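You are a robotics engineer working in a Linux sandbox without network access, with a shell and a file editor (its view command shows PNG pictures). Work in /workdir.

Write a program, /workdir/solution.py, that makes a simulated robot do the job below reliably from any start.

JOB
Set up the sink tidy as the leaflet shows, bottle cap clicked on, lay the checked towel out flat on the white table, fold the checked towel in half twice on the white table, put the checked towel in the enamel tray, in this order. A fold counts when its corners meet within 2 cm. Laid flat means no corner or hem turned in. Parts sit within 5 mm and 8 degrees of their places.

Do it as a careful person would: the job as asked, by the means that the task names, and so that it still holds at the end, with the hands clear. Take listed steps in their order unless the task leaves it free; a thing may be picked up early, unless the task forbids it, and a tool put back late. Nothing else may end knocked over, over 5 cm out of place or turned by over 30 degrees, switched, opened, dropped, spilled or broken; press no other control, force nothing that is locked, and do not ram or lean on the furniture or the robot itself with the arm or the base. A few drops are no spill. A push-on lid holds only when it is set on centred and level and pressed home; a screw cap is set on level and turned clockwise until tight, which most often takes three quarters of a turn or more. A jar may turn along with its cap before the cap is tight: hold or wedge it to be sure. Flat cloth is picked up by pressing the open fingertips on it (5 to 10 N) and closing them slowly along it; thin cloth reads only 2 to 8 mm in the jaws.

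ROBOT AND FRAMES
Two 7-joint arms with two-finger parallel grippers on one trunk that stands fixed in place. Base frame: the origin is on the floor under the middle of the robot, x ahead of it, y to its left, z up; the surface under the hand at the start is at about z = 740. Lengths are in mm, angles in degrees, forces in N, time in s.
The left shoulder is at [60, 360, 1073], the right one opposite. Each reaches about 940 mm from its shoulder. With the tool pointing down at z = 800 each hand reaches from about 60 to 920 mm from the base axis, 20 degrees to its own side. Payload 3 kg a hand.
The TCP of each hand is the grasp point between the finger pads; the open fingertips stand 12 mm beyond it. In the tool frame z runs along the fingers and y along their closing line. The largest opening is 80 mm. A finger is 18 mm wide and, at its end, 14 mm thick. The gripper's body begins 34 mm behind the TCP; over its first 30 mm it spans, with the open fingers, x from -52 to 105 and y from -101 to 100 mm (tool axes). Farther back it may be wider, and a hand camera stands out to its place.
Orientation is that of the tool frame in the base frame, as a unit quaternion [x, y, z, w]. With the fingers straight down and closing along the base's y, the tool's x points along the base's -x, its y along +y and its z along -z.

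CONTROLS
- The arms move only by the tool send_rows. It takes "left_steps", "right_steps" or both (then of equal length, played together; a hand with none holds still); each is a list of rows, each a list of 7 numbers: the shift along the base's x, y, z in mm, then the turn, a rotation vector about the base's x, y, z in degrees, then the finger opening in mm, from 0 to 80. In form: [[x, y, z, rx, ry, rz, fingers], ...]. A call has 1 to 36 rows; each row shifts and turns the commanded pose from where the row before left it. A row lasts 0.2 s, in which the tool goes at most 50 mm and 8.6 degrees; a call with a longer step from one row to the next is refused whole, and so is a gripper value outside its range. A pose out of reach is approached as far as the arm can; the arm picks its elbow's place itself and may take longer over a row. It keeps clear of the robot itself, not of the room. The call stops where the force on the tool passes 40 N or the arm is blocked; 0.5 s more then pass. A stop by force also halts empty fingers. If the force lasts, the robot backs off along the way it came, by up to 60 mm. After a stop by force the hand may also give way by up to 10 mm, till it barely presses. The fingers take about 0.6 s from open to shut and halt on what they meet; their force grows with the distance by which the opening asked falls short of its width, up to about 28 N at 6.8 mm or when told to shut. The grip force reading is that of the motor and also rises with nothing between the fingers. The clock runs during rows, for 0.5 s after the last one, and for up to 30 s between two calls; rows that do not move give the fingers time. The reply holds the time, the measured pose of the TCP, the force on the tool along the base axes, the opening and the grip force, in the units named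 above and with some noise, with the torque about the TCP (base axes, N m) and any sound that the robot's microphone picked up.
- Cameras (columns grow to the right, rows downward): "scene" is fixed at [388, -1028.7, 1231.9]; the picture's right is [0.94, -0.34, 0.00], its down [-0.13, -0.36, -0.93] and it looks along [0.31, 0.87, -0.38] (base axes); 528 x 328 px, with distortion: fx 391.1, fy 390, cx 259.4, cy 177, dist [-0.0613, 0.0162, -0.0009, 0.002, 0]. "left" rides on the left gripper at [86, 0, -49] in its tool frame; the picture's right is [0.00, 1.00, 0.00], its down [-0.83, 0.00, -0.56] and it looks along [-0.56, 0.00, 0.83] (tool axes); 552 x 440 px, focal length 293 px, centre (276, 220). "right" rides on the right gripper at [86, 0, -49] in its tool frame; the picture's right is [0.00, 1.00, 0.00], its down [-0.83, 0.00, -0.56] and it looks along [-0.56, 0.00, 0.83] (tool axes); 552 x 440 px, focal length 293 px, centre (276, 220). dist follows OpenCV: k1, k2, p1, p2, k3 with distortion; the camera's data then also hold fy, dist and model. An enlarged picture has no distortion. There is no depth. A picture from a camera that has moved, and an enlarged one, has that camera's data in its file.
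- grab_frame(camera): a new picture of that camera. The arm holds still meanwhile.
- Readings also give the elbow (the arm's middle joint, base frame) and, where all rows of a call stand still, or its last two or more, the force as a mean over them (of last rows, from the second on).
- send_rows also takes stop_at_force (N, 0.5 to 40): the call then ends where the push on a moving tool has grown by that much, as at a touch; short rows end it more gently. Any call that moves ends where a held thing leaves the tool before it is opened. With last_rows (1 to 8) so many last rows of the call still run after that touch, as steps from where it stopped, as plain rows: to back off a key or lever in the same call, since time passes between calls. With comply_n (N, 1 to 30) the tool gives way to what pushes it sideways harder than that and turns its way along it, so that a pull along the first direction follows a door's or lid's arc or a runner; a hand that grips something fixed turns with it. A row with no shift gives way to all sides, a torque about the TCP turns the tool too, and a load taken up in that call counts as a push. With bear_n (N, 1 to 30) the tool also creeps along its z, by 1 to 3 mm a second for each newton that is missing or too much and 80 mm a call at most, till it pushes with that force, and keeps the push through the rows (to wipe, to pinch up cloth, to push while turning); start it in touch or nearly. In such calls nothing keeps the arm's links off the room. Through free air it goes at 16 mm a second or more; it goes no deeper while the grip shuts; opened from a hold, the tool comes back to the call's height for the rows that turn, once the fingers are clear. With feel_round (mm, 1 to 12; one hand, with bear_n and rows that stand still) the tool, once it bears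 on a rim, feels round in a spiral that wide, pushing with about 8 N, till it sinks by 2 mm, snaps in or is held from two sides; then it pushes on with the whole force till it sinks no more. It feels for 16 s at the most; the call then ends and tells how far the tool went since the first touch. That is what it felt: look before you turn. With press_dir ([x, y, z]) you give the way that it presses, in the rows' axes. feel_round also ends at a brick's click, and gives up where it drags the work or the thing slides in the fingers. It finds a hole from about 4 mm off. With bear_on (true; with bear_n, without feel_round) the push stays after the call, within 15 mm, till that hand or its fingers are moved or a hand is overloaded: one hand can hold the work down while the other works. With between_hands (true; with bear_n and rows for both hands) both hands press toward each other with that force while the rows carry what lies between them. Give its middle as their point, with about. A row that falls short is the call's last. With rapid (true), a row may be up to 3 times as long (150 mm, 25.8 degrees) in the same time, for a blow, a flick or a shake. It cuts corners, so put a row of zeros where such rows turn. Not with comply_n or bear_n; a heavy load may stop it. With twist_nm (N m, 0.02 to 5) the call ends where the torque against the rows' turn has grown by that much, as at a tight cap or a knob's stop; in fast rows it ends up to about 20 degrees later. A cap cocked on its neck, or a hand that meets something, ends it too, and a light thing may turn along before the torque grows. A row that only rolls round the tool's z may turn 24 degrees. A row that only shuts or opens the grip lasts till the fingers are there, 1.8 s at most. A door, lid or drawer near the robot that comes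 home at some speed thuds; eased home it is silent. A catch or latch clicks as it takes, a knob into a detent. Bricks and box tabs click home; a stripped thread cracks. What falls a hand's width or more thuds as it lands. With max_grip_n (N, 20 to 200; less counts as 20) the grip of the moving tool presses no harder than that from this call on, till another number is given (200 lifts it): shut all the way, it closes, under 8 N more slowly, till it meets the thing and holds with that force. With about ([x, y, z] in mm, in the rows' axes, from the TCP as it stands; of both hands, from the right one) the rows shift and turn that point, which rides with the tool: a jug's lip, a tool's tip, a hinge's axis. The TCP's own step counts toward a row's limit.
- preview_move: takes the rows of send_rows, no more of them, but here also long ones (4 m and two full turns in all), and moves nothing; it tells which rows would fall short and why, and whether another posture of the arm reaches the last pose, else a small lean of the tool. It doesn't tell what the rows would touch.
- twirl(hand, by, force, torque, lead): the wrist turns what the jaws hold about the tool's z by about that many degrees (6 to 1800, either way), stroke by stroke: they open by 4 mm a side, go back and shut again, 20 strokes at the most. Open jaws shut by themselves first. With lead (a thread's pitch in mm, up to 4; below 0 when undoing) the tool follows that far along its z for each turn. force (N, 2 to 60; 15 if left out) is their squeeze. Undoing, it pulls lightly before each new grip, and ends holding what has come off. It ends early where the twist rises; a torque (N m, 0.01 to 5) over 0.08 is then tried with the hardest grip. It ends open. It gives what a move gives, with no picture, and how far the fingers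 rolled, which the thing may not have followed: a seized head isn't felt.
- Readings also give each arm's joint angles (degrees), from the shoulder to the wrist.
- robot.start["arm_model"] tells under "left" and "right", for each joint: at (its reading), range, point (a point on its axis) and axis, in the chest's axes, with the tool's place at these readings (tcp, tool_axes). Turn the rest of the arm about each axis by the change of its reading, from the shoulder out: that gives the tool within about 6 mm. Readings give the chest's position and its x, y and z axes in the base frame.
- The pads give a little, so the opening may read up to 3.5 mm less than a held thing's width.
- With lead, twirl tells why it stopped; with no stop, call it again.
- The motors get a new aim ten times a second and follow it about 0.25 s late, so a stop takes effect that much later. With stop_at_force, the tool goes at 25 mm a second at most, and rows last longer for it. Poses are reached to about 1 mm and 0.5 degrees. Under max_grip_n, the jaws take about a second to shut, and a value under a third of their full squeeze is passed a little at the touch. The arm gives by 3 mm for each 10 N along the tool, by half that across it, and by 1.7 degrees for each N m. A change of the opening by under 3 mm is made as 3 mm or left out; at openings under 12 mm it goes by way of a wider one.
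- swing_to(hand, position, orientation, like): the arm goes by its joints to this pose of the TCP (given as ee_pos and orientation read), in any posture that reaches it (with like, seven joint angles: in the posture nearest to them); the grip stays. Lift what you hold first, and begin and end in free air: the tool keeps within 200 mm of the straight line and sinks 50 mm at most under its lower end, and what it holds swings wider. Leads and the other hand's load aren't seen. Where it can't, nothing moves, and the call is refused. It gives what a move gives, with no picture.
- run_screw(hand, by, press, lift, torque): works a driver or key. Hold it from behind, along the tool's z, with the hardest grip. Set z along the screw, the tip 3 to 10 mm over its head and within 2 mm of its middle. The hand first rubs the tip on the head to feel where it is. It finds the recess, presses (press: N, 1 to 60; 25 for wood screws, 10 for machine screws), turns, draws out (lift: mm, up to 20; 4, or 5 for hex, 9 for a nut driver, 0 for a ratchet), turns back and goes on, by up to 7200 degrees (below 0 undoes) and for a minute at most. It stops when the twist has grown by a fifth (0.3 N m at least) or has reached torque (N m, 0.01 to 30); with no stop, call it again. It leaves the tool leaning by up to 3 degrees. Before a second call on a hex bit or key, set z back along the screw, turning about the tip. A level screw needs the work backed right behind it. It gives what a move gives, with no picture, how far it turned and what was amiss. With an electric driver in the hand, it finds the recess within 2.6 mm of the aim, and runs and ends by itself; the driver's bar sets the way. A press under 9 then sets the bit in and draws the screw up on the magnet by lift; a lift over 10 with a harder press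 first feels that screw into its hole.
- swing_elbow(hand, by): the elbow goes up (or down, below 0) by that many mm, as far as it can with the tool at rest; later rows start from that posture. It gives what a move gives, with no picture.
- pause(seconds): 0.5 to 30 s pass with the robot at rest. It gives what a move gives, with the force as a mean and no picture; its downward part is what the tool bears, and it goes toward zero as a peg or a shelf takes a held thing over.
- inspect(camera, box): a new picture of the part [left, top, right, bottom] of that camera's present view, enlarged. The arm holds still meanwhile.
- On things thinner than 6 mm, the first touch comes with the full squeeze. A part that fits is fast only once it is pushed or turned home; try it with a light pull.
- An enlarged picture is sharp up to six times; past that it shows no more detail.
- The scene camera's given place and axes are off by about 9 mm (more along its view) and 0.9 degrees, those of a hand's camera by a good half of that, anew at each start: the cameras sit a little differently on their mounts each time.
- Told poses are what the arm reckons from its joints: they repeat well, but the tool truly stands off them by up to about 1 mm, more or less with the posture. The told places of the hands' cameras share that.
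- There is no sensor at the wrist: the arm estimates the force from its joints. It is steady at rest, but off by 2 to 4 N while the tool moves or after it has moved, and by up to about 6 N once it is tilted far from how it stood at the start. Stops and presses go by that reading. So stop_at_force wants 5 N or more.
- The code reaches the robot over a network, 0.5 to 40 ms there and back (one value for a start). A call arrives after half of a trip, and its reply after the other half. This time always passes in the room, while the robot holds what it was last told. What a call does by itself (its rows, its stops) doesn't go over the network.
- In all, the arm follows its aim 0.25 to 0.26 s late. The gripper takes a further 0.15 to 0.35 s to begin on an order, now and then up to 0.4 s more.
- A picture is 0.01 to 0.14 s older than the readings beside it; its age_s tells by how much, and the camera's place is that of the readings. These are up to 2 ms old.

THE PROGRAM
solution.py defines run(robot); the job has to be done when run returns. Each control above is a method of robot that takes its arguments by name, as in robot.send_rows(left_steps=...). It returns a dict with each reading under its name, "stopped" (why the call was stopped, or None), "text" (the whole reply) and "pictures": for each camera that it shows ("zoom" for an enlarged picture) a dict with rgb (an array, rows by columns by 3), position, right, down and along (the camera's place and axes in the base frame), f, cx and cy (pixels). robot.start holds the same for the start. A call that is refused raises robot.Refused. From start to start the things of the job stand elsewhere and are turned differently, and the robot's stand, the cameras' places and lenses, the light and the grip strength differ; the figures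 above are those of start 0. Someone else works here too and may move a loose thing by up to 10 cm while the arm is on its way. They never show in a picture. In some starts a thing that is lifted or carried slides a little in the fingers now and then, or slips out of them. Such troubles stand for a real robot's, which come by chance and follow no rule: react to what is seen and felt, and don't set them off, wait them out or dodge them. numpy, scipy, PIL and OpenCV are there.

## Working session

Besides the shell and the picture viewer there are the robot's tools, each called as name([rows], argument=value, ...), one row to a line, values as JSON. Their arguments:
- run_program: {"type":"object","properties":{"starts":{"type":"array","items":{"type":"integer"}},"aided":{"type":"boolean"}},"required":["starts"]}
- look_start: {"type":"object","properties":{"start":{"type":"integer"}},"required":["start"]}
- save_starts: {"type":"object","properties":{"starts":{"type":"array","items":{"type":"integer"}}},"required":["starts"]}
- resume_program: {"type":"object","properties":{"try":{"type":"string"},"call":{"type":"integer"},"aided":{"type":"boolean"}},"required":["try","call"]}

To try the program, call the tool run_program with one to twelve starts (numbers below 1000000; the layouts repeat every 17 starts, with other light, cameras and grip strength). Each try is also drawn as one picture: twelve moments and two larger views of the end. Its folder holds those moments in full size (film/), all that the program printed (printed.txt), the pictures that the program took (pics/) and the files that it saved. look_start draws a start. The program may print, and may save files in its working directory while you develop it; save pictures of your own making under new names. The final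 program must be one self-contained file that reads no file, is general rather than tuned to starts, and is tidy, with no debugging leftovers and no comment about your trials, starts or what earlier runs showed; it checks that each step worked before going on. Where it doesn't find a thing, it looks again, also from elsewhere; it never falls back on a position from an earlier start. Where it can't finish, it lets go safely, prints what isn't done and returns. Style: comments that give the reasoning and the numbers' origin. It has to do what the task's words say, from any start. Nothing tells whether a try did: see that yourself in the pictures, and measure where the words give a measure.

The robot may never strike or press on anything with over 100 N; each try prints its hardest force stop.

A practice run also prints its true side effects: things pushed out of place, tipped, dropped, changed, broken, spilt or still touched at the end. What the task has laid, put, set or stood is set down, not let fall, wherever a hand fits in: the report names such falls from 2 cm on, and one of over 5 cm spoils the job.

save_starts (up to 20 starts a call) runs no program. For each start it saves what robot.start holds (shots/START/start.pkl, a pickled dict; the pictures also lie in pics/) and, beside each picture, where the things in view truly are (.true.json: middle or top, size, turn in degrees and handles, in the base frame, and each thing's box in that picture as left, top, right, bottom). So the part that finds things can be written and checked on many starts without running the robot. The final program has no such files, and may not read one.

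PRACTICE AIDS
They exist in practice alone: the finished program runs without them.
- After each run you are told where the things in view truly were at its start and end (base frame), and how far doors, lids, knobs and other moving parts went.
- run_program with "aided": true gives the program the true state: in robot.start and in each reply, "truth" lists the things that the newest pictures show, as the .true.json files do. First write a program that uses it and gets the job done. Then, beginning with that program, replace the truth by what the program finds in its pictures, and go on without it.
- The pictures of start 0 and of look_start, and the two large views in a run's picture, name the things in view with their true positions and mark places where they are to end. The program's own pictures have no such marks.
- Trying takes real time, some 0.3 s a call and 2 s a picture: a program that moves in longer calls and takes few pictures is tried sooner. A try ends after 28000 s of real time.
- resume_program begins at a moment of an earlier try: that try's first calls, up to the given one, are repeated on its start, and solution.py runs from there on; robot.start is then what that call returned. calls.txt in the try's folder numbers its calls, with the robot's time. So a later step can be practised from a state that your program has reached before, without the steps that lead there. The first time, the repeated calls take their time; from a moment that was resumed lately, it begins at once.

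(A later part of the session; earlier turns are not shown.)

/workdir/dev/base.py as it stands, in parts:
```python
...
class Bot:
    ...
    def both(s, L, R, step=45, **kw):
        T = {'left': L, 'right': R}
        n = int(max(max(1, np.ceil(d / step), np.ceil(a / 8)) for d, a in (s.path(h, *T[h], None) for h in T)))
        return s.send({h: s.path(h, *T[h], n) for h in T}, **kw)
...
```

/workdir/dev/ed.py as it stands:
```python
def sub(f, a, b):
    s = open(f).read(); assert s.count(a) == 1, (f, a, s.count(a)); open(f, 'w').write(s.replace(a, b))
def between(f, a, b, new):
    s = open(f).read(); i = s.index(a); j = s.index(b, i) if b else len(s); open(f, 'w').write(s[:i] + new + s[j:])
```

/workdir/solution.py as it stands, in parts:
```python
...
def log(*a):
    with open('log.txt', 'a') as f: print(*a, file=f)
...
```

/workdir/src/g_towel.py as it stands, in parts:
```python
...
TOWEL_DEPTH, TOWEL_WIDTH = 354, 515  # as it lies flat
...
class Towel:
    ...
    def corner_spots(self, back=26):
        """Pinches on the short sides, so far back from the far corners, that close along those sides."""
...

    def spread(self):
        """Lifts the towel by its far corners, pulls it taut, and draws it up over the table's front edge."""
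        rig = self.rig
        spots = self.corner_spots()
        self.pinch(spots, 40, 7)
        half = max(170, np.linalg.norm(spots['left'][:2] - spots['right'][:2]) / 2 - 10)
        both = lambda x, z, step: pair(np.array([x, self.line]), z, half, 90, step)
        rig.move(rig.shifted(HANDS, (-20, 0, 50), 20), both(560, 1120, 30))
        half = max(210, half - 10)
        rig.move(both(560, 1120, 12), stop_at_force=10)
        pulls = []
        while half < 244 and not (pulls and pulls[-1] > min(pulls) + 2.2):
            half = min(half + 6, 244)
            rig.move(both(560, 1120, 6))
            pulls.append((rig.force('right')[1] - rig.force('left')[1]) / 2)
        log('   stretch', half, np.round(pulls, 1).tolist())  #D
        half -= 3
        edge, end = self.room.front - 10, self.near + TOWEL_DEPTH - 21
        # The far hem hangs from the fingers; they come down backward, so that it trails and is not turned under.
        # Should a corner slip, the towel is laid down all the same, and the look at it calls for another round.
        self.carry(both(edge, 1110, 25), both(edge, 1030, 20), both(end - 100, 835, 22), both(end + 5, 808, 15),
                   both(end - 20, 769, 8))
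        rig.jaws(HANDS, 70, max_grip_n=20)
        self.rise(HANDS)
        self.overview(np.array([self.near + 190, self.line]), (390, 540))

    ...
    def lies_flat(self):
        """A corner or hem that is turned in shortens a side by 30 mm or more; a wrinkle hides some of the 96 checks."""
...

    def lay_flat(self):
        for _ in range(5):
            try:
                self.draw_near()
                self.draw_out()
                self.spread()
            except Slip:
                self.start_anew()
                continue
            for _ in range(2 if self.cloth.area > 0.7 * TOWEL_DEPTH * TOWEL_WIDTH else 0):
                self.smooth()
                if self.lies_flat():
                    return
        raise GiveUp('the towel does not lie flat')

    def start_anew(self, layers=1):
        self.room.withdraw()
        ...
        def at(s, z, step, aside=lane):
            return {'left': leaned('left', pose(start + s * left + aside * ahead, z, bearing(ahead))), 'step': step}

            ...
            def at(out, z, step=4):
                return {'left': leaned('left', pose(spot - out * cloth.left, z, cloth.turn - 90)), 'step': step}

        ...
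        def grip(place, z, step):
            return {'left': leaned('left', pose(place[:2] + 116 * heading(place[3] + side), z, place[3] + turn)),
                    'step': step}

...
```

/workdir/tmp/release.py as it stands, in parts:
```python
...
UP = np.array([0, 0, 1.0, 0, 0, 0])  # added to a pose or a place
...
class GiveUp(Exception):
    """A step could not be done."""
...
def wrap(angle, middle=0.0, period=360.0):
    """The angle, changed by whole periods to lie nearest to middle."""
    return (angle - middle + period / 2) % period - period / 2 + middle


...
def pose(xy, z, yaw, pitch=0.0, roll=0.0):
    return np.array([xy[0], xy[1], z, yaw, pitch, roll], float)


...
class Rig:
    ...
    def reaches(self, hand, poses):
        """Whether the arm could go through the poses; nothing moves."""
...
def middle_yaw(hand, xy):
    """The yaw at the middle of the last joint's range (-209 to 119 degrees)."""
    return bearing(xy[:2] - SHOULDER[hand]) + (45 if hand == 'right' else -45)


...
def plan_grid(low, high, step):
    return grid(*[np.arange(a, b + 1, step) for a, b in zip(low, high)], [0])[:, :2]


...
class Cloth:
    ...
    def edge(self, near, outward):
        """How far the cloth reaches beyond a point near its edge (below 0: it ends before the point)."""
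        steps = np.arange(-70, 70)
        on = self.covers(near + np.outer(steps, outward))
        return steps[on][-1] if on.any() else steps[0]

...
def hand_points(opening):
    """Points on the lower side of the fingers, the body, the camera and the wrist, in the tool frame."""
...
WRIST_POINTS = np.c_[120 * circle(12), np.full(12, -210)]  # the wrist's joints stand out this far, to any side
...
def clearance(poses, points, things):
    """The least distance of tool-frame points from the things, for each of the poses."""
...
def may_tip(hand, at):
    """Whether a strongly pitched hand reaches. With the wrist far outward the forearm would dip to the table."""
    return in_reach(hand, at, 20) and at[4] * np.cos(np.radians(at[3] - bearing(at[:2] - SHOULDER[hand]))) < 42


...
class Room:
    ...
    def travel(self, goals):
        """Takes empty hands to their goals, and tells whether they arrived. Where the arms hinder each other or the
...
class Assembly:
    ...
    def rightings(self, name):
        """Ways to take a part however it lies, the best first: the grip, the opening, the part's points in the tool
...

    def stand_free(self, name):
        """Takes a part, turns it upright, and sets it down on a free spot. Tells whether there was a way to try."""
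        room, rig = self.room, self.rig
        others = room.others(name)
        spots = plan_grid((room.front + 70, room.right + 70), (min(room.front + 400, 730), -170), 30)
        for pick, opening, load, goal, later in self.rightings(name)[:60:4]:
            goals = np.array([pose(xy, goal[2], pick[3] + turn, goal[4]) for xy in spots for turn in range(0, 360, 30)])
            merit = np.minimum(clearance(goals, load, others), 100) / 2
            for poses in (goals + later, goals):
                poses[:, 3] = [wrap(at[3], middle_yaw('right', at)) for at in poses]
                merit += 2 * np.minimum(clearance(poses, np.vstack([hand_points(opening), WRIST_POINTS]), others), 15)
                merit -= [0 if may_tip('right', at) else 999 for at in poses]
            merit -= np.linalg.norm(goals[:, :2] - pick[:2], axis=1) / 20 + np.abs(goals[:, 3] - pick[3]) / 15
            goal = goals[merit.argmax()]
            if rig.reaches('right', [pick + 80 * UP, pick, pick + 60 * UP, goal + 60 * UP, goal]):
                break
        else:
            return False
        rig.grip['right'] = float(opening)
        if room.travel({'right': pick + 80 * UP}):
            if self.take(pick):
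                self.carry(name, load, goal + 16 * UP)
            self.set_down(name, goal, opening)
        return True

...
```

```bash
cd /workdir && cat src/d_plan.py src/e_room.py src/b_rig.py
```

```text
# ---- Where a hand can go ----

def hand_points(opening):
    """Points on the lower side of the fingers, the body, the camera and the wrist, in the tool frame."""
    half = opening / 2
    return np.vstack([
        grid([-9, 0, 9], [-half - 14, -half, half, half + 14], [12]),
        grid([-10, 10], [-half - 26, half + 26], [-14]),
        grid(np.linspace(-42, 36, 7), np.linspace(-101, 101, 17), [-34]),
        grid([-52, 36], np.linspace(-104, 104, 9), [-64, -110]),
        grid(np.linspace(48, 105, 6), [-20, 0, 20], [-34, -64]),
        *[np.c_[62 * circle(12), np.full(12, z)] for z in (-150, -200, -250)]])


WRIST_POINTS = np.c_[120 * circle(12), np.full(12, -210)]  # the wrist's joints stand out this far, to any side


def in_tool(at, points):
    return attitude(at).inv().apply(points - at[:3])


def clearance(poses, points, things):
    """The least distance of tool-frame points from the things, for each of the poses."""
    poses = np.atleast_2d(poses)
    turned = (Rotation.from_euler('ZYX', poses[:, 3:], degrees=True) * FINGERS_DOWN).as_matrix()
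    placed = points @ turned.transpose(0, 2, 1) + poses[:, None, :3]
    return np.min([distance_to(name, place, placed).min(axis=1) for name, place in things.items()]
                  + [np.full(len(poses), np.inf)], axis=0)


def in_reach(hand, at, spare=0):
    """The elbow must be neither stretched (at 720 mm) nor folded up, and the last joint off its stops (at 164)."""
    return 270 < np.linalg.norm(wrist_of(hand, at)) < 698 - spare and abs(at[3] - middle_yaw(hand, at)) < 160


def may_tip(hand, at):
    """Whether a strongly pitched hand reaches. With the wrist far outward the forearm would dip to the table."""
    return in_reach(hand, at, 20) and at[4] * np.cos(np.radians(at[3] - bearing(at[:2] - SHOULDER[hand]))) < 42


def leaned(hand, at):
    """The pose, with the fingers tipped toward or away from the shoulder as far as reaching it takes."""
    turn = heading(bearing(at[:2] - SHOULDER[hand]) - at[3])
    for lean in sorted(range(-40, 41, 4), key=abs):
        tipped = at + np.r_[0, 0, 0, 0, -lean * turn[0], lean * turn[1]]
        if in_reach(hand, tipped):
            return tipped
    return at


def viewpoint(hand, target, distance, yaw, pitches, things):
    """A pose whose camera has the target in the middle of the part of its picture that is above the fingers."""
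    sight = CAMERA_AT + distance * CAMERA_AXES @ unit(np.array([0, -0.22, 1]))
    for pitch in pitches:
        at = pose((0, 0), 0, yaw, pitch)
        at[:3] = target - attitude(at).apply(sight)
        if in_reach(hand, at, 20) and clearance(at, hand_points(80), things)[0] > 18:
            return at
    return None


def overlook(hand, corners, yaw):
    """The pose in reach whose camera is nearest to the corners and has them all in its picture, above the fingers."""
    def merit(at):
        seen = (in_tool(at, corners) - CAMERA_AT) @ CAMERA_AXES
        across, down = 293 * seen[:, :2].T / seen[:, 2]
        spare = np.min([276 - np.abs(across), 220 + down, 70 - down])  # the fingers begin 70 pixels below the centre
        return 10 * min(spare, 18) - np.linalg.norm(seen, axis=1).max()

    poses = (pose((x, corners[:, 1].mean()), z, yaw, pitch) for x in range(400, 780, 30)
             for z in range(960, 1260, 30) for pitch in range(-2, 35, 6))
    return max((at for at in poses if in_reach(hand, at, 20)), key=merit)
# ---- The table and what stands on it ----

# For the left and the right hand: high enough to clear the leaflet, and together they show the whole table.
SURVEY = [(pose((480, 380), 1150, 0, 16), pose((470, -340), 1150, 0, 16)),
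          (pose((660, 300), 1130, 0, 12), pose((690, -260), 1130, 0, 12)),
          (pose((560, 560), 1130, -70, 14), pose((680, -450), 1130, 30, 12)),
          (pose((560, 200), 1130, -160, 16), pose((520, -300), 1140, 160, 14))]


class Room:
    """What is known of the table and the things on it, and ways that keep clear of them."""

    def __init__(self, robot):
        self.rig = Rig(robot)
        self.mount = {hand: np.zeros(6) for hand in HANDS}
        self.things = {}
        self.seated = []  # the parts that sit in the tidy
        self.front = self.right = None  # x of the table's front edge, y of its right one
        self.towel = None  # its middle
        self.park = {'left': pose((440, 620), 1020, -45), 'right': pose((480, -380), 1060, 45)}

    def others(self, *names):
        return {name: place for name, place in self.things.items() if name not in names}

    def look(self, hand):
        picture = self.rig.call('grab_frame', camera=hand)['pictures'][hand]
        keep(self.rig, picture)  #D
        return View(picture, self.rig.width(hand), self.mount[hand])

    def way(self, hand, goal):
        """The corners of the lowest way to the goal that clears the things: up, across and down."""
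        start = self.rig.aim[hand]
        points = hand_points(max(self.rig.grip[hand], 40))
        for level in max(min(start[2], goal[2]), 830) + np.arange(0, 300, 15):
            ends = [at if at[2] >= level else leaned(hand, at_height(at, level)) for at in (start, goal)]
            if clearance(np.linspace(*ends, 14)[1:-1], points, self.things).min() > 20:
                break
        return [*ends, goal]

    def travel(self, goals):
        """Takes empty hands to their goals, and tells whether they arrived. Where the arms hinder each other or the
        joints wind up, each goes alone."""
        rig = self.rig
        ways = {hand: self.way(hand, goal) for hand, goal in goals.items()}
        if rig.move(*[{hand: ways[hand][k] for hand in goals} for k in range(3)]):
            for hand, goal in [*goals.items()] * 2:
                rig.unwind(hand)
                if np.abs(rig.aim[hand] - goal).max() > 3 and rig.move(*[{hand: at} for at in self.way(hand, goal)]):
                    if min(rig.aim[hand][2], goal[2]) > 1000:  # a swing may sag by 50 mm
                        rig.swing(hand, goal)
        for hand in goals:
            if rig.aim[hand][2] > 850:
                rig.unwind(hand)
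        return all(np.abs(rig.aim[hand] - goal).max() < 12 for hand, goal in goals.items())

    def withdraw(self):
        """What is still held is lowered onto the table; then the jaws open, and the hands go up and aside."""
        rig = self.rig
        holding = [hand for hand in HANDS if rig.grip[hand] == 0 and rig.width(hand) > 0.9]
        if holding:
            if min(rig.aim[hand][0] for hand in holding) < self.front:
                rig.shift(holding, (250, 0, 0), 20)
            rig.move({**{hand: at_height(rig.aim[hand], TABLE + 24) for hand in holding}, 'step': 10}, stop_at_force=8)
        rig.jaws(HANDS, 76, max_grip_n=200)
        rig.move({hand: at_height(rig.aim[hand], max(rig.aim[hand][2], 900)) for hand in HANDS})
        self.travel(self.park)

    def orbit(self, hand, target, distance, count, pitches=(0, 15, -12, 30, 42)):
        """Yields views of the target from so many sides."""
        yaws = middle_yaw(hand, target) + np.arange(-135, 136, 15)
        poses = [viewpoint(hand, target, distance, yaw, pitches, self.things) for yaw in yaws]
        poses = [at for at in poses if at is not None]
        if poses and abs(poses[-1][3] - self.rig.aim[hand][3]) < abs(poses[0][3] - self.rig.aim[hand][3]):
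            poses.reverse()
        self.rig.grip[hand] = 80.0
        for k in np.unique(np.linspace(0, len(poses) - 1, count).round()) if poses else []:
            self.travel({hand: poses[int(k)]})
            yield self.look(hand)

    def far_views(self, shift=0):
        """Views of the whole table, by hand; with a shift they are taken from somewhere else."""
        views = {hand: [] for hand in HANDS}
        self.rig.grip.update(left=80.0, right=80.0)
        for poses in SURVEY:
            self.travel({hand: at + np.r_[-shift, shift, np.zeros(4)] for hand, at in zip(HANDS, poses)})
            for hand in HANDS:
                views[hand].append(self.look(hand))
        return views

    def area(self, name):
        """The corners of the part of the table where the thing can be."""
        if name == 'tray':
            return np.array([[self.front + 80, 100], [self.front + 620, 900]])
        return np.array([[self.front + 12, self.right + 12], [self.things['leaflet'][0] + 50, 100]])

    def find_table(self, views):
        self.front = table_edge(views, 0, np.arange(150, 600, 1.5), np.arange(-480, -100, 20))
        if self.front is None:
            return False
        self.right = table_edge(views, 1, np.arange(-800, -400, 1.5), self.front + np.arange(20, 400, 20))
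        leaflet = locate_leaflet(views, self.front)
        self.things = {} if leaflet is None else {'leaflet': leaflet}
        return self.right is not None and leaflet is not None

    def calibrate(self, hand, name, far, distance):
        """Finds a big thing and circles it. Seen from all sides, near and far, its edges tell both where it is and
        how the camera really sits. The near views are added to the far ones."""
        turns = np.array([(yaw, 0.0, 0.0) for yaw in range(0, 180, 10)])
        place, like = search(name, far, plan_grid(*self.area(name), 10), turns, 1)[0]
        near = list(self.orbit(hand, place[:3] + [0, 0, 30], distance, 4)) if like > 0.4 else []
        if len(near) < 3:
            return False
        fits = []
        for turn in (0, 180):  # the colours do not tell the tidy's front from its back
            mount = self.mount[hand].copy()
            for view in near:
                view.correct(mount)
            guess = place + [0, 0, 0, turn, 0, 0]
            fits.append((*fit(name, guess, near, {}, (0, 1, 3), (16, 9, 4, 2.5, 2), mount), mount))
        place, _, mount = max(fits, key=lambda result: result[1])
        far += near
        for view in far:
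            view.correct(mount)
        place, met = fit(name, place, far, self.others(name), (0, 1, 3), (9, 4, 2.5, 2, 2), mount)
        log('   calibrated', name, round(float(like), 2), [round(f[1], 2) for f in fits], round(met, 2), mount.round(1))  #D
        if met > 0.72:
            self.things[name], self.mount[hand] = place, mount
        return met > 0.72

    def survey(self):
        """Finds the table's edges and all the things; the right camera is set by the tidy, the left by the tray."""
        for shift in (0, 35, -35):
            views = self.far_views(shift)
            if (self.find_table(views['right']) and self.calibrate('right', 'tidy', views['right'], 240)
                    and self.calibrate('left', 'tray', views['left'], 350)):
                break
        else:
            raise GiveUp('the table, the leaflet, the tidy or the tray is not to be seen')
        across = self.front + np.arange(-30, 30)  # once more, now that the camera's place is known
        self.front = table_edge(views['right'], 0, across, np.arange(-480, -100, 20)) or self.front
        cloth = max((Cloth(view) for view in views['left'][:len(SURVEY)]), key=lambda cloth: cloth.area)
        self.towel = cloth.middle if cloth.area else np.array([self.front + 250, 50])
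        order = ('bottle', 'sponge', 'brush', 'cap', 'cup')  # the plainest first, for each rules its place out
        for name in order:
            place = locate(name, views['right'], self.things, *self.area(name))
            if place is not None:
                self.things[name] = place
        for name in order:
            if name not in self.things:
                self.find(name, self.area(name).mean(axis=0))
        errors(self)  #D

    def find(self, name, near):
        """Looks for a thing that has been moved or has fallen: first around a point, then all over the table, and
        at last from close by. What sits in the tidy has gone along with it."""
        hand = 'left' if name == 'tray' else 'right'
        riders = self.seated if name == 'tidy' else []
        others, fallen = self.others(name, *riders), name in LYING
        low, high = self.area(name)
        views = list(self.orbit(hand, np.r_[near, TABLE + 30], 400, 3))
        # Someone may have moved it by 100 mm, and a part that falls may roll a little farther.
        place = locate(name, views, others, np.maximum(low, near - 170), np.minimum(high, near + 170), fallen)
        if place is None:
            place = locate(name, self.far_views(20)[hand], others, low, high, fallen)
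        if place is None:
            raise GiveUp(f'the {name} is not to be found')
        for part in riders:
            self.things[part] = np.r_[to_base(place, to_own(self.things[name], self.things[part][:3])), place[3:]]
        self.things[name] = place
        if name != 'tray':
            middle = to_base(place, middle_of(name))
            views = list(self.orbit(hand, middle, 230, 3))
            closer = locate(name, views, self.others(name), middle[:2] - 21, middle[:2] + 21, fallen)
            self.things[name] = place if closer is None else closer
        errors(self, name)  #D

    def confirm(self, name, views):
        """Whether the views show the thing within a few mm of where it was thought; its place is refined."""
        before = self.things[name]
        place, met = fit(name, before, views, self.others(name), loose(name), (12, 5, 2.5, 2))
        log('   confirm', name, (place - before)[[0, 1, 3]].round(1).tolist(), round(met, 2), round(float(likeness(name, place[None], views)[0]), 2))  #D
        if met < 0.5 or np.linalg.norm(place[:2] - before[:2]) > 12:
            return False
        self.things[name] = place
        return True
# ---- Moving the robot ----

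class Rig:
    """The robot, with the newest readings and the pose each hand was last told."""

    def __init__(self, robot):
        self.robot = robot
        self.state = dict(robot.start)
        self.aim = {hand: self.measured(hand) for hand in HANDS}
        self.grip = {hand: min(80.0, self.width(hand)) for hand in HANDS}
        self.heard = ''

    def call(self, name, **arguments):
        reply = getattr(self.robot, name)(**arguments)
        self.state.update(reply)
        self.heard += reply.get('heard') or ''
        if reply.get('heard'): log('   HEARD', reply['heard'])  #D
        return reply

    def measured(self, hand):
        at = np.array(self.state[hand + '_ee_pos'], float)
        turn = Rotation.from_quat(self.state[hand + '_orientation']) * FINGERS_DOWN.inv()
        yaw, pitch, roll = turn.as_euler('ZYX', degrees=True)
        return pose(at, at[2], wrap(yaw, middle_yaw(hand, at)), pitch, roll)

    def force(self, hand):
        return np.array(self.state[hand + '_wrist_force'], float)

    def width(self, hand):
        return self.state[hand + '_grip_width']

    def rows(self, legs, turn_step=8.2):
        """Rows along straight legs; a leg is a dict of goals by hand, with its step in mm a row. The usual steps stay
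        just inside a row's limits of 50 mm and 8.6 degrees."""
        hands = [hand for hand in HANDS if any(hand in leg for leg in legs)]
        at = {hand: self.aim[hand] for hand in hands}
        rows = {hand: [] for hand in hands}
        for leg in legs:
            way = {hand: leg.get(hand, at[hand]) - at[hand] for hand in hands}
            count = max(max(np.linalg.norm(w[:3]) / leg.get('step', 45), np.abs(w[3:]).sum() / turn_step, 1)
                        for w in way.values())
            count = int(np.ceil(count))
            for hand in hands:
                for _ in range(count):
                    goal = at[hand] + way[hand] / count
                    turn = (attitude(goal) * attitude(at[hand]).inv()).as_rotvec(degrees=True)
                    rows[hand].append([float(v) for v in (*(goal - at[hand])[:3], *turn, self.grip[hand])])
                    at[hand] = goal
        for hand in hands:  # the arm follows late, and is to be at rest when the call returns
            rows[hand].append([0.0] * 6 + [self.grip[hand]])
        return rows, at

    def move(self, *legs, **options):
        """Runs the legs, 36 rows to a call; returns why the motion ended early, or None. A hand that has come within
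        a few mm of its goal is counted as there, so that the readings' small errors do not add up."""
        rows, goals = self.rows(legs)
        stopped = None
        for first in range(0, len(next(iter(rows.values()))), 36):
            steps = {hand + '_steps': rows[hand][first:first + 36] for hand in rows}
            reply = self.call('send_rows', **steps, **options)
            stopped = reply['stopped'] or ('short' if 'short by' in reply['text'] else None)
            if stopped == 'short': log('   SHORT', np.round(list(goals.values())).tolist(), [l[:10] + l[62:150] for l in reply['text'].split('\n') if 'short' in l])  #D
            elif stopped and 'as was asked' not in stopped: log('   STOP', stopped[:90], np.round([self.measured(h) for h in goals]).tolist())  #D
            if stopped:
                break
        misses = {hand: np.linalg.norm(self.measured(hand)[:3] - goal[:3]) for hand, goal in goals.items()}
        if stopped == 'short' and max(misses.values()) < 10:
            stopped = None
        for hand, goal in goals.items():
            self.aim[hand] = goal if misses[hand] < 6 and not stopped else self.measured(hand)
        return stopped

    def reaches(self, hand, poses):
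        """Whether the arm could go through the poses; nothing moves."""
        rows = self.rows([{hand: at, 'step': 200} for at in poses], 40)[0][hand]
        try:
            text = self.robot.preview_move(**{hand + '_steps': rows})['text']
        except self.robot.Refused:
            return False
        log('   preview', len(rows), text[:200].replace('\n', ' '))  #D
        return 'short by' not in text

    def go(self, hand, goal, step=45, **options):
        return self.move({hand: goal, 'step': step}, **options)

    def shifted(self, hands, by, step=45):
        return {**{hand: self.aim[hand] + np.r_[by, 0, 0, 0] for hand in hands}, 'step': step}

    def shift(self, hands, by, step=45, **options):
        return self.move(self.shifted(hands, by, step), **options)

    def trim(self, hand):
        """A pose is reached only to a mm or two and half a degree, but the readings show what is missing."""
        goal = self.aim[hand]
        was = (self.measured(hand) - goal)[[0, 1, 4, 5]].round(1)  #D
        for _ in range(2):
            miss = (self.measured(hand) - goal) * [1, 1, 0, 0, 1, 1]
            if np.linalg.norm(miss[:2]) > 0.4 or np.linalg.norm(miss[4:]) > 0.2:
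                self.aim[hand] = goal + miss
                self.go(hand, goal)
        log('   trim', was, (self.measured(hand) - goal)[[0, 1, 4, 5]].round(1))  #D

    def swing(self, hand, goal):
        """Goes by the joints, to the posture with the elbow on top; tells whether there was a way."""
        try:
            self.call('swing_to', hand=hand, position=goal[:3].tolist(), like=upright_joints(hand, goal).tolist(),
                      orientation=attitude(goal).as_quat().tolist())
        except self.robot.Refused:
            log('   swing refused', hand, np.round(goal).tolist())  #D
            return False
        self.aim[hand] = goal if np.linalg.norm(self.measured(hand)[:3] - goal[:3]) < 6 else self.measured(hand)
        return True

    def unwind(self, hand):
        """Long runs of rows let the elbow drift sideways, toward the joints' stops; this sets it upright."""
        drift = np.array(self.state[hand + '_joint angles']) - upright_joints(hand, self.aim[hand])
        if np.abs(drift[[0, 2]]).max() > 22:
            self.swing(hand, self.aim[hand])

    def jaws(self, hands, opening, **options):
        self.grip.update({hand: float(opening) for hand in hands})
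        steps = {hand + '_steps': [[0.0] * 6 + [float(opening)]] for hand in hands}
        return self.call('send_rows', **steps, **options)['stopped']

    def open_slowly(self, hand, opening):
        self.grip[hand] = float(opening)
        steps = [[0.0] * 6 + [float(width)] for width in np.linspace(6, opening, 9)]
        if self.call('send_rows', **{hand + '_steps': steps}, max_grip_n=200)['stopped']:
            self.jaws([hand], opening)

    def jaws_one_sided(self, hand, opening, still, pace):
        """Works the jaws by pace mm a row while the hand follows, so that the finger on the side still stays where
        it is. The gripper answers about a row later than the arm, so one of them is given a row's start."""
        first = self.grip[hand]
        count = int(np.ceil(abs(opening - first) / pace))
        shares = np.clip(np.arange(count + 4) / count, 0, 1)
        later = np.r_[0, shares[:-1]]
        moves, widths = (shares, later) if opening < first else (later, shares)
        way = (first - opening) / 2 * still
        steps = [[*map(float, share * way), 0.0, 0.0, 0.0, 0.0, float(first + width * (opening - first))]
                 for share, width in zip(np.diff(moves), widths[1:])]
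        stopped = self.call('send_rows', **{hand + '_steps': steps}, max_grip_n=200)['stopped']
        if stopped: log('   STOP one-sided', stopped[:90])  #D
        self.aim[hand] = self.measured(hand) if stopped else self.aim[hand] + np.r_[way, 0, 0, 0, 0]
        self.grip[hand] = float(opening)
        if stopped:  # a wad that collapses in the jaws is taken for a loss, and ends the call
            self.jaws([hand], opening)


def middle_yaw(hand, xy):
    """The yaw at the middle of the last joint's range (-209 to 119 degrees)."""
    return bearing(xy[:2] - SHOULDER[hand]) + (45 if hand == 'right' else -45)


def wrist_of(hand, at):
    """The wrist from the shoulder. By the arm model it lies 210 mm behind the TCP and 88 mm to the near side."""
    axis = attitude(at).apply([0, 0, 1])
    arm = at[:3] - 210 * axis - np.r_[SHOULDER[hand], SHOULDER_HEIGHT]
    return arm - 88 * unit(arm - (arm @ axis) * axis)


def upright_joints(hand, at):
    """Roughly the joint angles for a pose with the elbow on top. By the arm model the links are 327 and 393 mm long,
    and their cranks add 14.6 and 26.8 degrees to the readings."""
    wrist = wrist_of(hand, at)
    span = np.clip(np.linalg.norm(wrist), 220, 715)
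    shoulder = (np.degrees(np.arccos(wrist[2] / np.linalg.norm(wrist)))
                - np.degrees(np.arccos((327 ** 2 + span ** 2 - 393 ** 2) / (2 * 327 * span))) - 14.6)
    elbow = 26.8 + np.degrees(np.arccos((span ** 2 - 327 ** 2 - 393 ** 2) / (2 * 327 * 393)))
    lean = at[4] * np.cos(np.radians(at[3] - bearing(wrist)))
    mirror = 1 if hand == 'right' else -1
    return np.array([mirror * bearing(wrist), shoulder, 0, elbow, 0, 180 - shoulder - elbow + lean,
                     mirror * (bearing(wrist) - at[3])])
```

```bash
cd /workdir && ls runs/070_start96 | head -20; grep -n -E "stand|preview|no way" runs/070_start96/log.txt | head -30; cat dev/ed.py; cat dev/release.py
```

```text
001_survey.pkl
002_survey.pkl
003_survey.pkl
004_survey.pkl
005_survey.pkl
006_survey.pkl
007_survey.pkl
008_survey.pkl
009_calibrate_tidy.pkl
010_calibrate_tidy.pkl
011_calibrate_tidy.pkl
012_calibrate_tidy.pkl
013_calibrate_tray.pkl
014_calibrate_tray.pkl
015_calibrate_tray.pkl
016_calibrate_tray.pkl
017_put_sponge.pkl
018_put_sponge.pkl
019_is_seated_sponge.pkl
020_is_seated_sponge.pkl
27:  stand sponge [590.0, -396.0, 755.0, -85.0, -21.0, -3.0] [591.0, -381.0, 805.0, 87.0, 0.0, 0.0] [664.0, -176.0, 791.0, 117.0, -21.0, 0.0] 93
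28:   preview 9 every row is in reach
85:  stand brush [528.0, -432.0, 759.0, 80.0, 33.0, 31.0] [581.0, -398.0, 823.0, 182.0, 20.0, 0.0] [484.0, -176.0, 818.0, 182.0, 20.0, 0.0] 98
86:   preview 7 every row is in reach
95:  stand brush [454.0, -186.0, 763.0, 124.0, 0.0, 95.0] [509.0, -150.0, 757.0, 214.0, -20.0, 0.0] [484.0, -176.0, 806.0, 214.0, 75.0, 0.0] 108
96:   preview 8 right hand would fall short: row 6, 7, 8 (row 6: joint 2, 5 at its end (1 is at the shoulder); short by 9.0 mm and 15.0 degrees; another posture of the arm reaches the last pose)
97:  stand brush [454.0, -186.0, 763.0, 124.0, 0.0, 95.0] [509.0, -150.0, 757.0, 34.0, 0.0, 0.0] [484.0, -176.0, 757.0, 34.0, 0.0, 0.0] 108
98:   preview 10 every row is in reach
107:  stand brush [430.0, -210.0, 763.0, 123.0, 0.0, 95.0] [485.0, -174.0, 757.0, 213.0, -20.0, 0.0] [484.0, -176.0, 806.0, 213.0, 75.0, 0.0] 110
108:   preview 15 right hand would fall short: row 13, 14, 15 (row 13: joint 2, 5 at its end (1 is at the shoulder); short by 7.0 mm and 16.0 degrees; another posture of the arm reaches the last pose)
109:  stand brush [430.0, -210.0, 763.0, 123.0, 0.0, 95.0] [485.0, -174.0, 757.0, 33.0, 0.0, 0.0] [484.0, -176.0, 757.0, 33.0, 0.0, 0.0] 110
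110:   preview 8 every row is in reach
119:  stand brush [434.0, -214.0, 763.0, 124.0, 0.0, 95.0] [488.0, -177.0, 757.0, 214.0, -20.0, 0.0] [484.0, -176.0, 806.0, 214.0, 75.0, 0.0] 110
120:   preview 15 right hand would fall short: row 13, 14, 15 (row 13: joint 2, 5 at its end (1 is at the shoulder); short by 7.0 mm and 15.0 degrees; another posture of the arm reaches the last pose)
121:  stand brush [434.0, -214.0, 763.0, 124.0, 0.0, 95.0] [488.0, -177.0, 757.0, 34.0, 0.0, 0.0] [484.0, -176.0, 757.0, 34.0, 0.0, 0.0] 110
122:   preview 8 every row is in reach
131:  stand brush [425.0, -201.0, 763.0, 121.0, 0.0, 95.0] [482.0, -168.0, 757.0, 211.0, -20.0, 0.0] [484.0, -176.0, 806.0, 211.0, 75.0, 0.0] 110
132:   preview 15 right hand would fall short: row 13, 14, 15 (row 13: joint 2, 5 at its end (1 is at the shoulder); short by 6.0 mm and 17.0 degrees; another posture of the arm reaches the last pose)
133:  stand brush [425.0, -201.0, 763.0, 121.0, 0.0, 95.0] [482.0, -168.0, 757.0, 31.0, 0.0, 0.0] [484.0, -176.0, 757.0, 31.0, 0.0, 0.0] 110
134:   preview 8 every row is in reach
143:  stand brush [429.0, -211.0, 763.0, 121.0, 0.0, 95.0] [486.0, -177.0, 757.0, 211.0, -20.0, 0.0] [484.0, -176.0, 806.0, 211.0, 75.0, 0.0] 110
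144:   preview 15 right hand would fall short: row 13, 14, 15 (row 13: joint 2, 5 at its end (1 is at the shoulder); short by 7.0 mm and 16.0 degrees; another posture of the arm reaches the last pose)
145:  stand brush [429.0, -211.0, 763.0, 121.0, 0.0, 95.0] [486.0, -177.0, 757.0, 31.0, 0.0, 0.0] [484.0, -176.0, 757.0, 31.0, 0.0, 0.0] 110
146:   preview 8 every row is in reach
155:  stand brush [431.0, -210.0, 763.0, 121.0, 0.0, 95.0] [487.0, -176.0, 758.0, 211.0, -20.0, 0.0] [484.0, -176.0, 806.0, 211.0, 75.0, 0.0] 110
156:   preview 15 right hand would fall short: row 13, 14, 15 (row 13: joint 2, 5 at its end (1 is at the shoulder); short by 6.0 mm and 17.0 degrees; another posture of the arm reaches the last pose)
157:  stand brush [431.0, -210.0, 763.0, 121.0, 0.0, 95.0] [487.0, -176.0, 758.0, 31.0, 0.0, 0.0] [484.0, -176.0, 757.0, 31.0, 0.0, 0.0] 110
158:   preview 8 every row is in reach
167:  stand brush [430.0, -211.0, 763.0, 121.0, 0.0, 95.0] [486.0, -176.0, 757.0, 211.0, -20.0, 0.0] [484.0, -176.0, 806.0, 211.0, 75.0, 0.0] 110
168:   preview 15 right hand would fall short: row 13, 14, 15 (row 13: joint 2, 5 at its end (1 is at the shoulder); short by 7.0 mm and 16.0 degrees; another posture of the arm reaches the last pose)
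def sub(f, a, b):
    s = open(f).read(); assert s.count(a) == 1, (f, a, s.count(a)); open(f, 'w').write(s.replace(a, b))
def between(f, a, b, new):
    s = open(f).read(); i = s.index(a); j = s.index(b, i) if b else len(s); open(f, 'w').write(s[:i] + new + s[j:])
import glob, re
parts = []
for f in sorted(glob.glob('/workdir/src/[a-y]*.py')):
    lines = [l for l in open(f).read().split('\n') if not l.rstrip().endswith('#D')]
    parts.append('\n'.join(lines).strip('\n'))
s = '\n\n\n'.join(parts) + '\n'
s = re.sub(r'\n{4,}', '\n\n\n', s)
open('/workdir/solution.py', 'w').write(s)
```

```bash
cd /workdir && cp -r src src_bak6 && cat > tmp/e_a.py <<'EOF'
exec(open('/workdir/dev/ed.py').read())
f='/workdir/src/f_tidy.py'
between(f, "    def stand_free(self, name):", "        rig.grip['right'] = float(opening)\n        if room.travel({'right': pick + 80", '''    def rescues(self, name):
        """Yields the rightings, each with free spots where the part can be set down and taken again."""
        room, others = self.room, self.room.others(name)
        spots = plan_grid((room.front + 70, room.right + 70), (min(room.front + 400, 730), -170), 30)
        for pick, opening, load, goal, later in self.rightings(name)[:60:4]:
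            goals = np.array([pose(xy, goal[2], pick[3] + turn, goal[4]) for xy in spots for turn in range(0, 360, 30)])
            merit = np.minimum(clearance(goals, load, others), 100) / 2
            for poses in (goals + later, goals):
                poses[:, 3] = [wrap(at[3], middle_yaw('right', at)) for at in poses]
                merit += 2 * np.minimum(clearance(poses, np.vstack([hand_points(opening), WRIST_POINTS]), others), 15)
                merit -= [0 if may_tip('right', at) else 999 for at in poses]
            way, turn = np.linalg.norm(goals[:, :2] - pick[:2], axis=1), np.abs(goals[:, 3] - pick[3])
            merit -= way / 20 + turn / 15
            if goal[4] == pick[4]:  # a move alone is of use only if it changes something
                merit[(way < 50) & (turn < 20)] = -np.inf
            fair = merit.max() - 20
            while merit.max() > fair:
                goal = goals[merit.argmax()]
                log('  stand', name, room.things[name].round().tolist(), pick.round().tolist(), goal.round().tolist(), round(merit.max()))  #D
                yield pick, opening, load, goal
                merit[np.abs(goals[:, 3] - goal[3]) < 45] = -np.inf  # it is mostly the yaw that the joints object to

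    def stand_free(self, name):
        """Takes a part, turns it upright, and sets it down on a free spot. Tells whether there was a way to try."""
        room, rig = self.room, self.rig
        for pick, opening, load, goal in self.rescues(name):
            if rig.reaches('right', [pick + 80 * UP, pick, pick + 60 * UP, goal + 60 * UP, goal]):
                break
        else:
            log('  no way', name, room.things[name].round().tolist())  #D
            return False
''')
f='/workdir/src/g_towel.py'
sub(f, '''    def spread(self):
        """Lifts the towel by its far corners, pulls it taut, and draws it up over the table's front edge."""
        rig = self.rig
        spots = self.corner_spots()
''', '''    def spread(self, back):
        """Lifts the towel near its far corners, pulls it taut, and draws it up over the table's front edge."""
        rig = self.rig
        spots = self.corner_spots(back)
''')
sub(f, "self.near + TOWEL_DEPTH - 21\n", "self.near + TOWEL_DEPTH - back + 5\n")
sub(f, '''both(end - 100, 835, 22), both(end + 5, 808, 15),
                   both(end - 20, 769, 8))''', '''both(end - 100, 809 + back, 22),
                   both(end + back - 21, 782 + back, 15), both(end - 20, 769, 8))''')
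sub(f, '''    def lay_flat(self):
        for _ in range(5):''', '''    def lay_flat(self):
        back = 26
        for _ in range(6):''')
sub(f, "                self.spread()\n", "                self.spread(back)\n")
sub(f, '''                if self.lies_flat():
                    return
        raise GiveUp('the towel does not lie flat')''', '''                if self.lies_flat():
                    return
            # If so little is missing, a corner may be tucked under. It hangs free only if the pinch is well behind it.
            back = 70 if back == 26 and self.cloth.area > 0.93 * TOWEL_DEPTH * TOWEL_WIDTH else 26
        raise GiveUp('the towel does not lie flat')''')
EOF
python3 tmp/e_a.py && python3 dev/release.py && python3 dev/undef.py; wc solution.py; awk 'length>120' solution.py | head; grep -n "log(\|say(\|#D\|print(" solution.py; ls dev/rs.py dev/r.py; grep -n "flat?\|stretch" runs/070_start99/log.txt; tail -3 runs/070_start99/calls.txt
```

```text
undefined set()
unused ['run', '__init__', '__init__', '__init__', '__init__', '__init__', '__init__'] []
unread attrs set()
self attrs unknown {'ORIGIN', 'REPEAT', 'SHAPE'}
long lines []
 1877 12925 98883 solution.py
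393:    warm, sunny = np.log((red + 0.04) / (green + 0.04)), np.log((green + 0.04) / (blue + 0.04))
418:        self.tone = np.log(cv2.GaussianBlur(self.rgb, (0, 0), 0.7) + 40)
1876:        print(f'Not done: {", ".join(to_do)}; {trouble}.')
dev/r.py
dev/rs.py
149:   stretch 240 [-0.8, -1.5, -0.8, -1.0, 2.2]
160:   flat? [316.0, 516.0, 346.0, 509.0] 96 179682
169:   flat? [316.0, 515.0, 346.0, 509.0] 96 179033
174:   stretch 244 [0.0, 0.6, 0.4]
187:   flat? [320.0, 517.0, 344.0, 510.0] 96 180275
196:   flat? [319.0, 516.0, 344.0, 508.0] 96 179908
201:   stretch 244 [0.4, 0.1, 1.0]
212:   flat? [320.0, 516.0, 343.0, 507.0] 96 179873
221:   flat? [319.0, 517.0, 344.0, 508.0] 96 179603
228:   stretch 244 [-0.6, -0.2, -0.8]
241:   flat? [319.0, 513.0, 345.0, 510.0] 96 180450
248:   flat? [317.0, 516.0, 345.0, 509.0] 96 180377
592 1340.2 s send_rows
593 1341.1 s send_rows
594 1346.3 s send_rows
```

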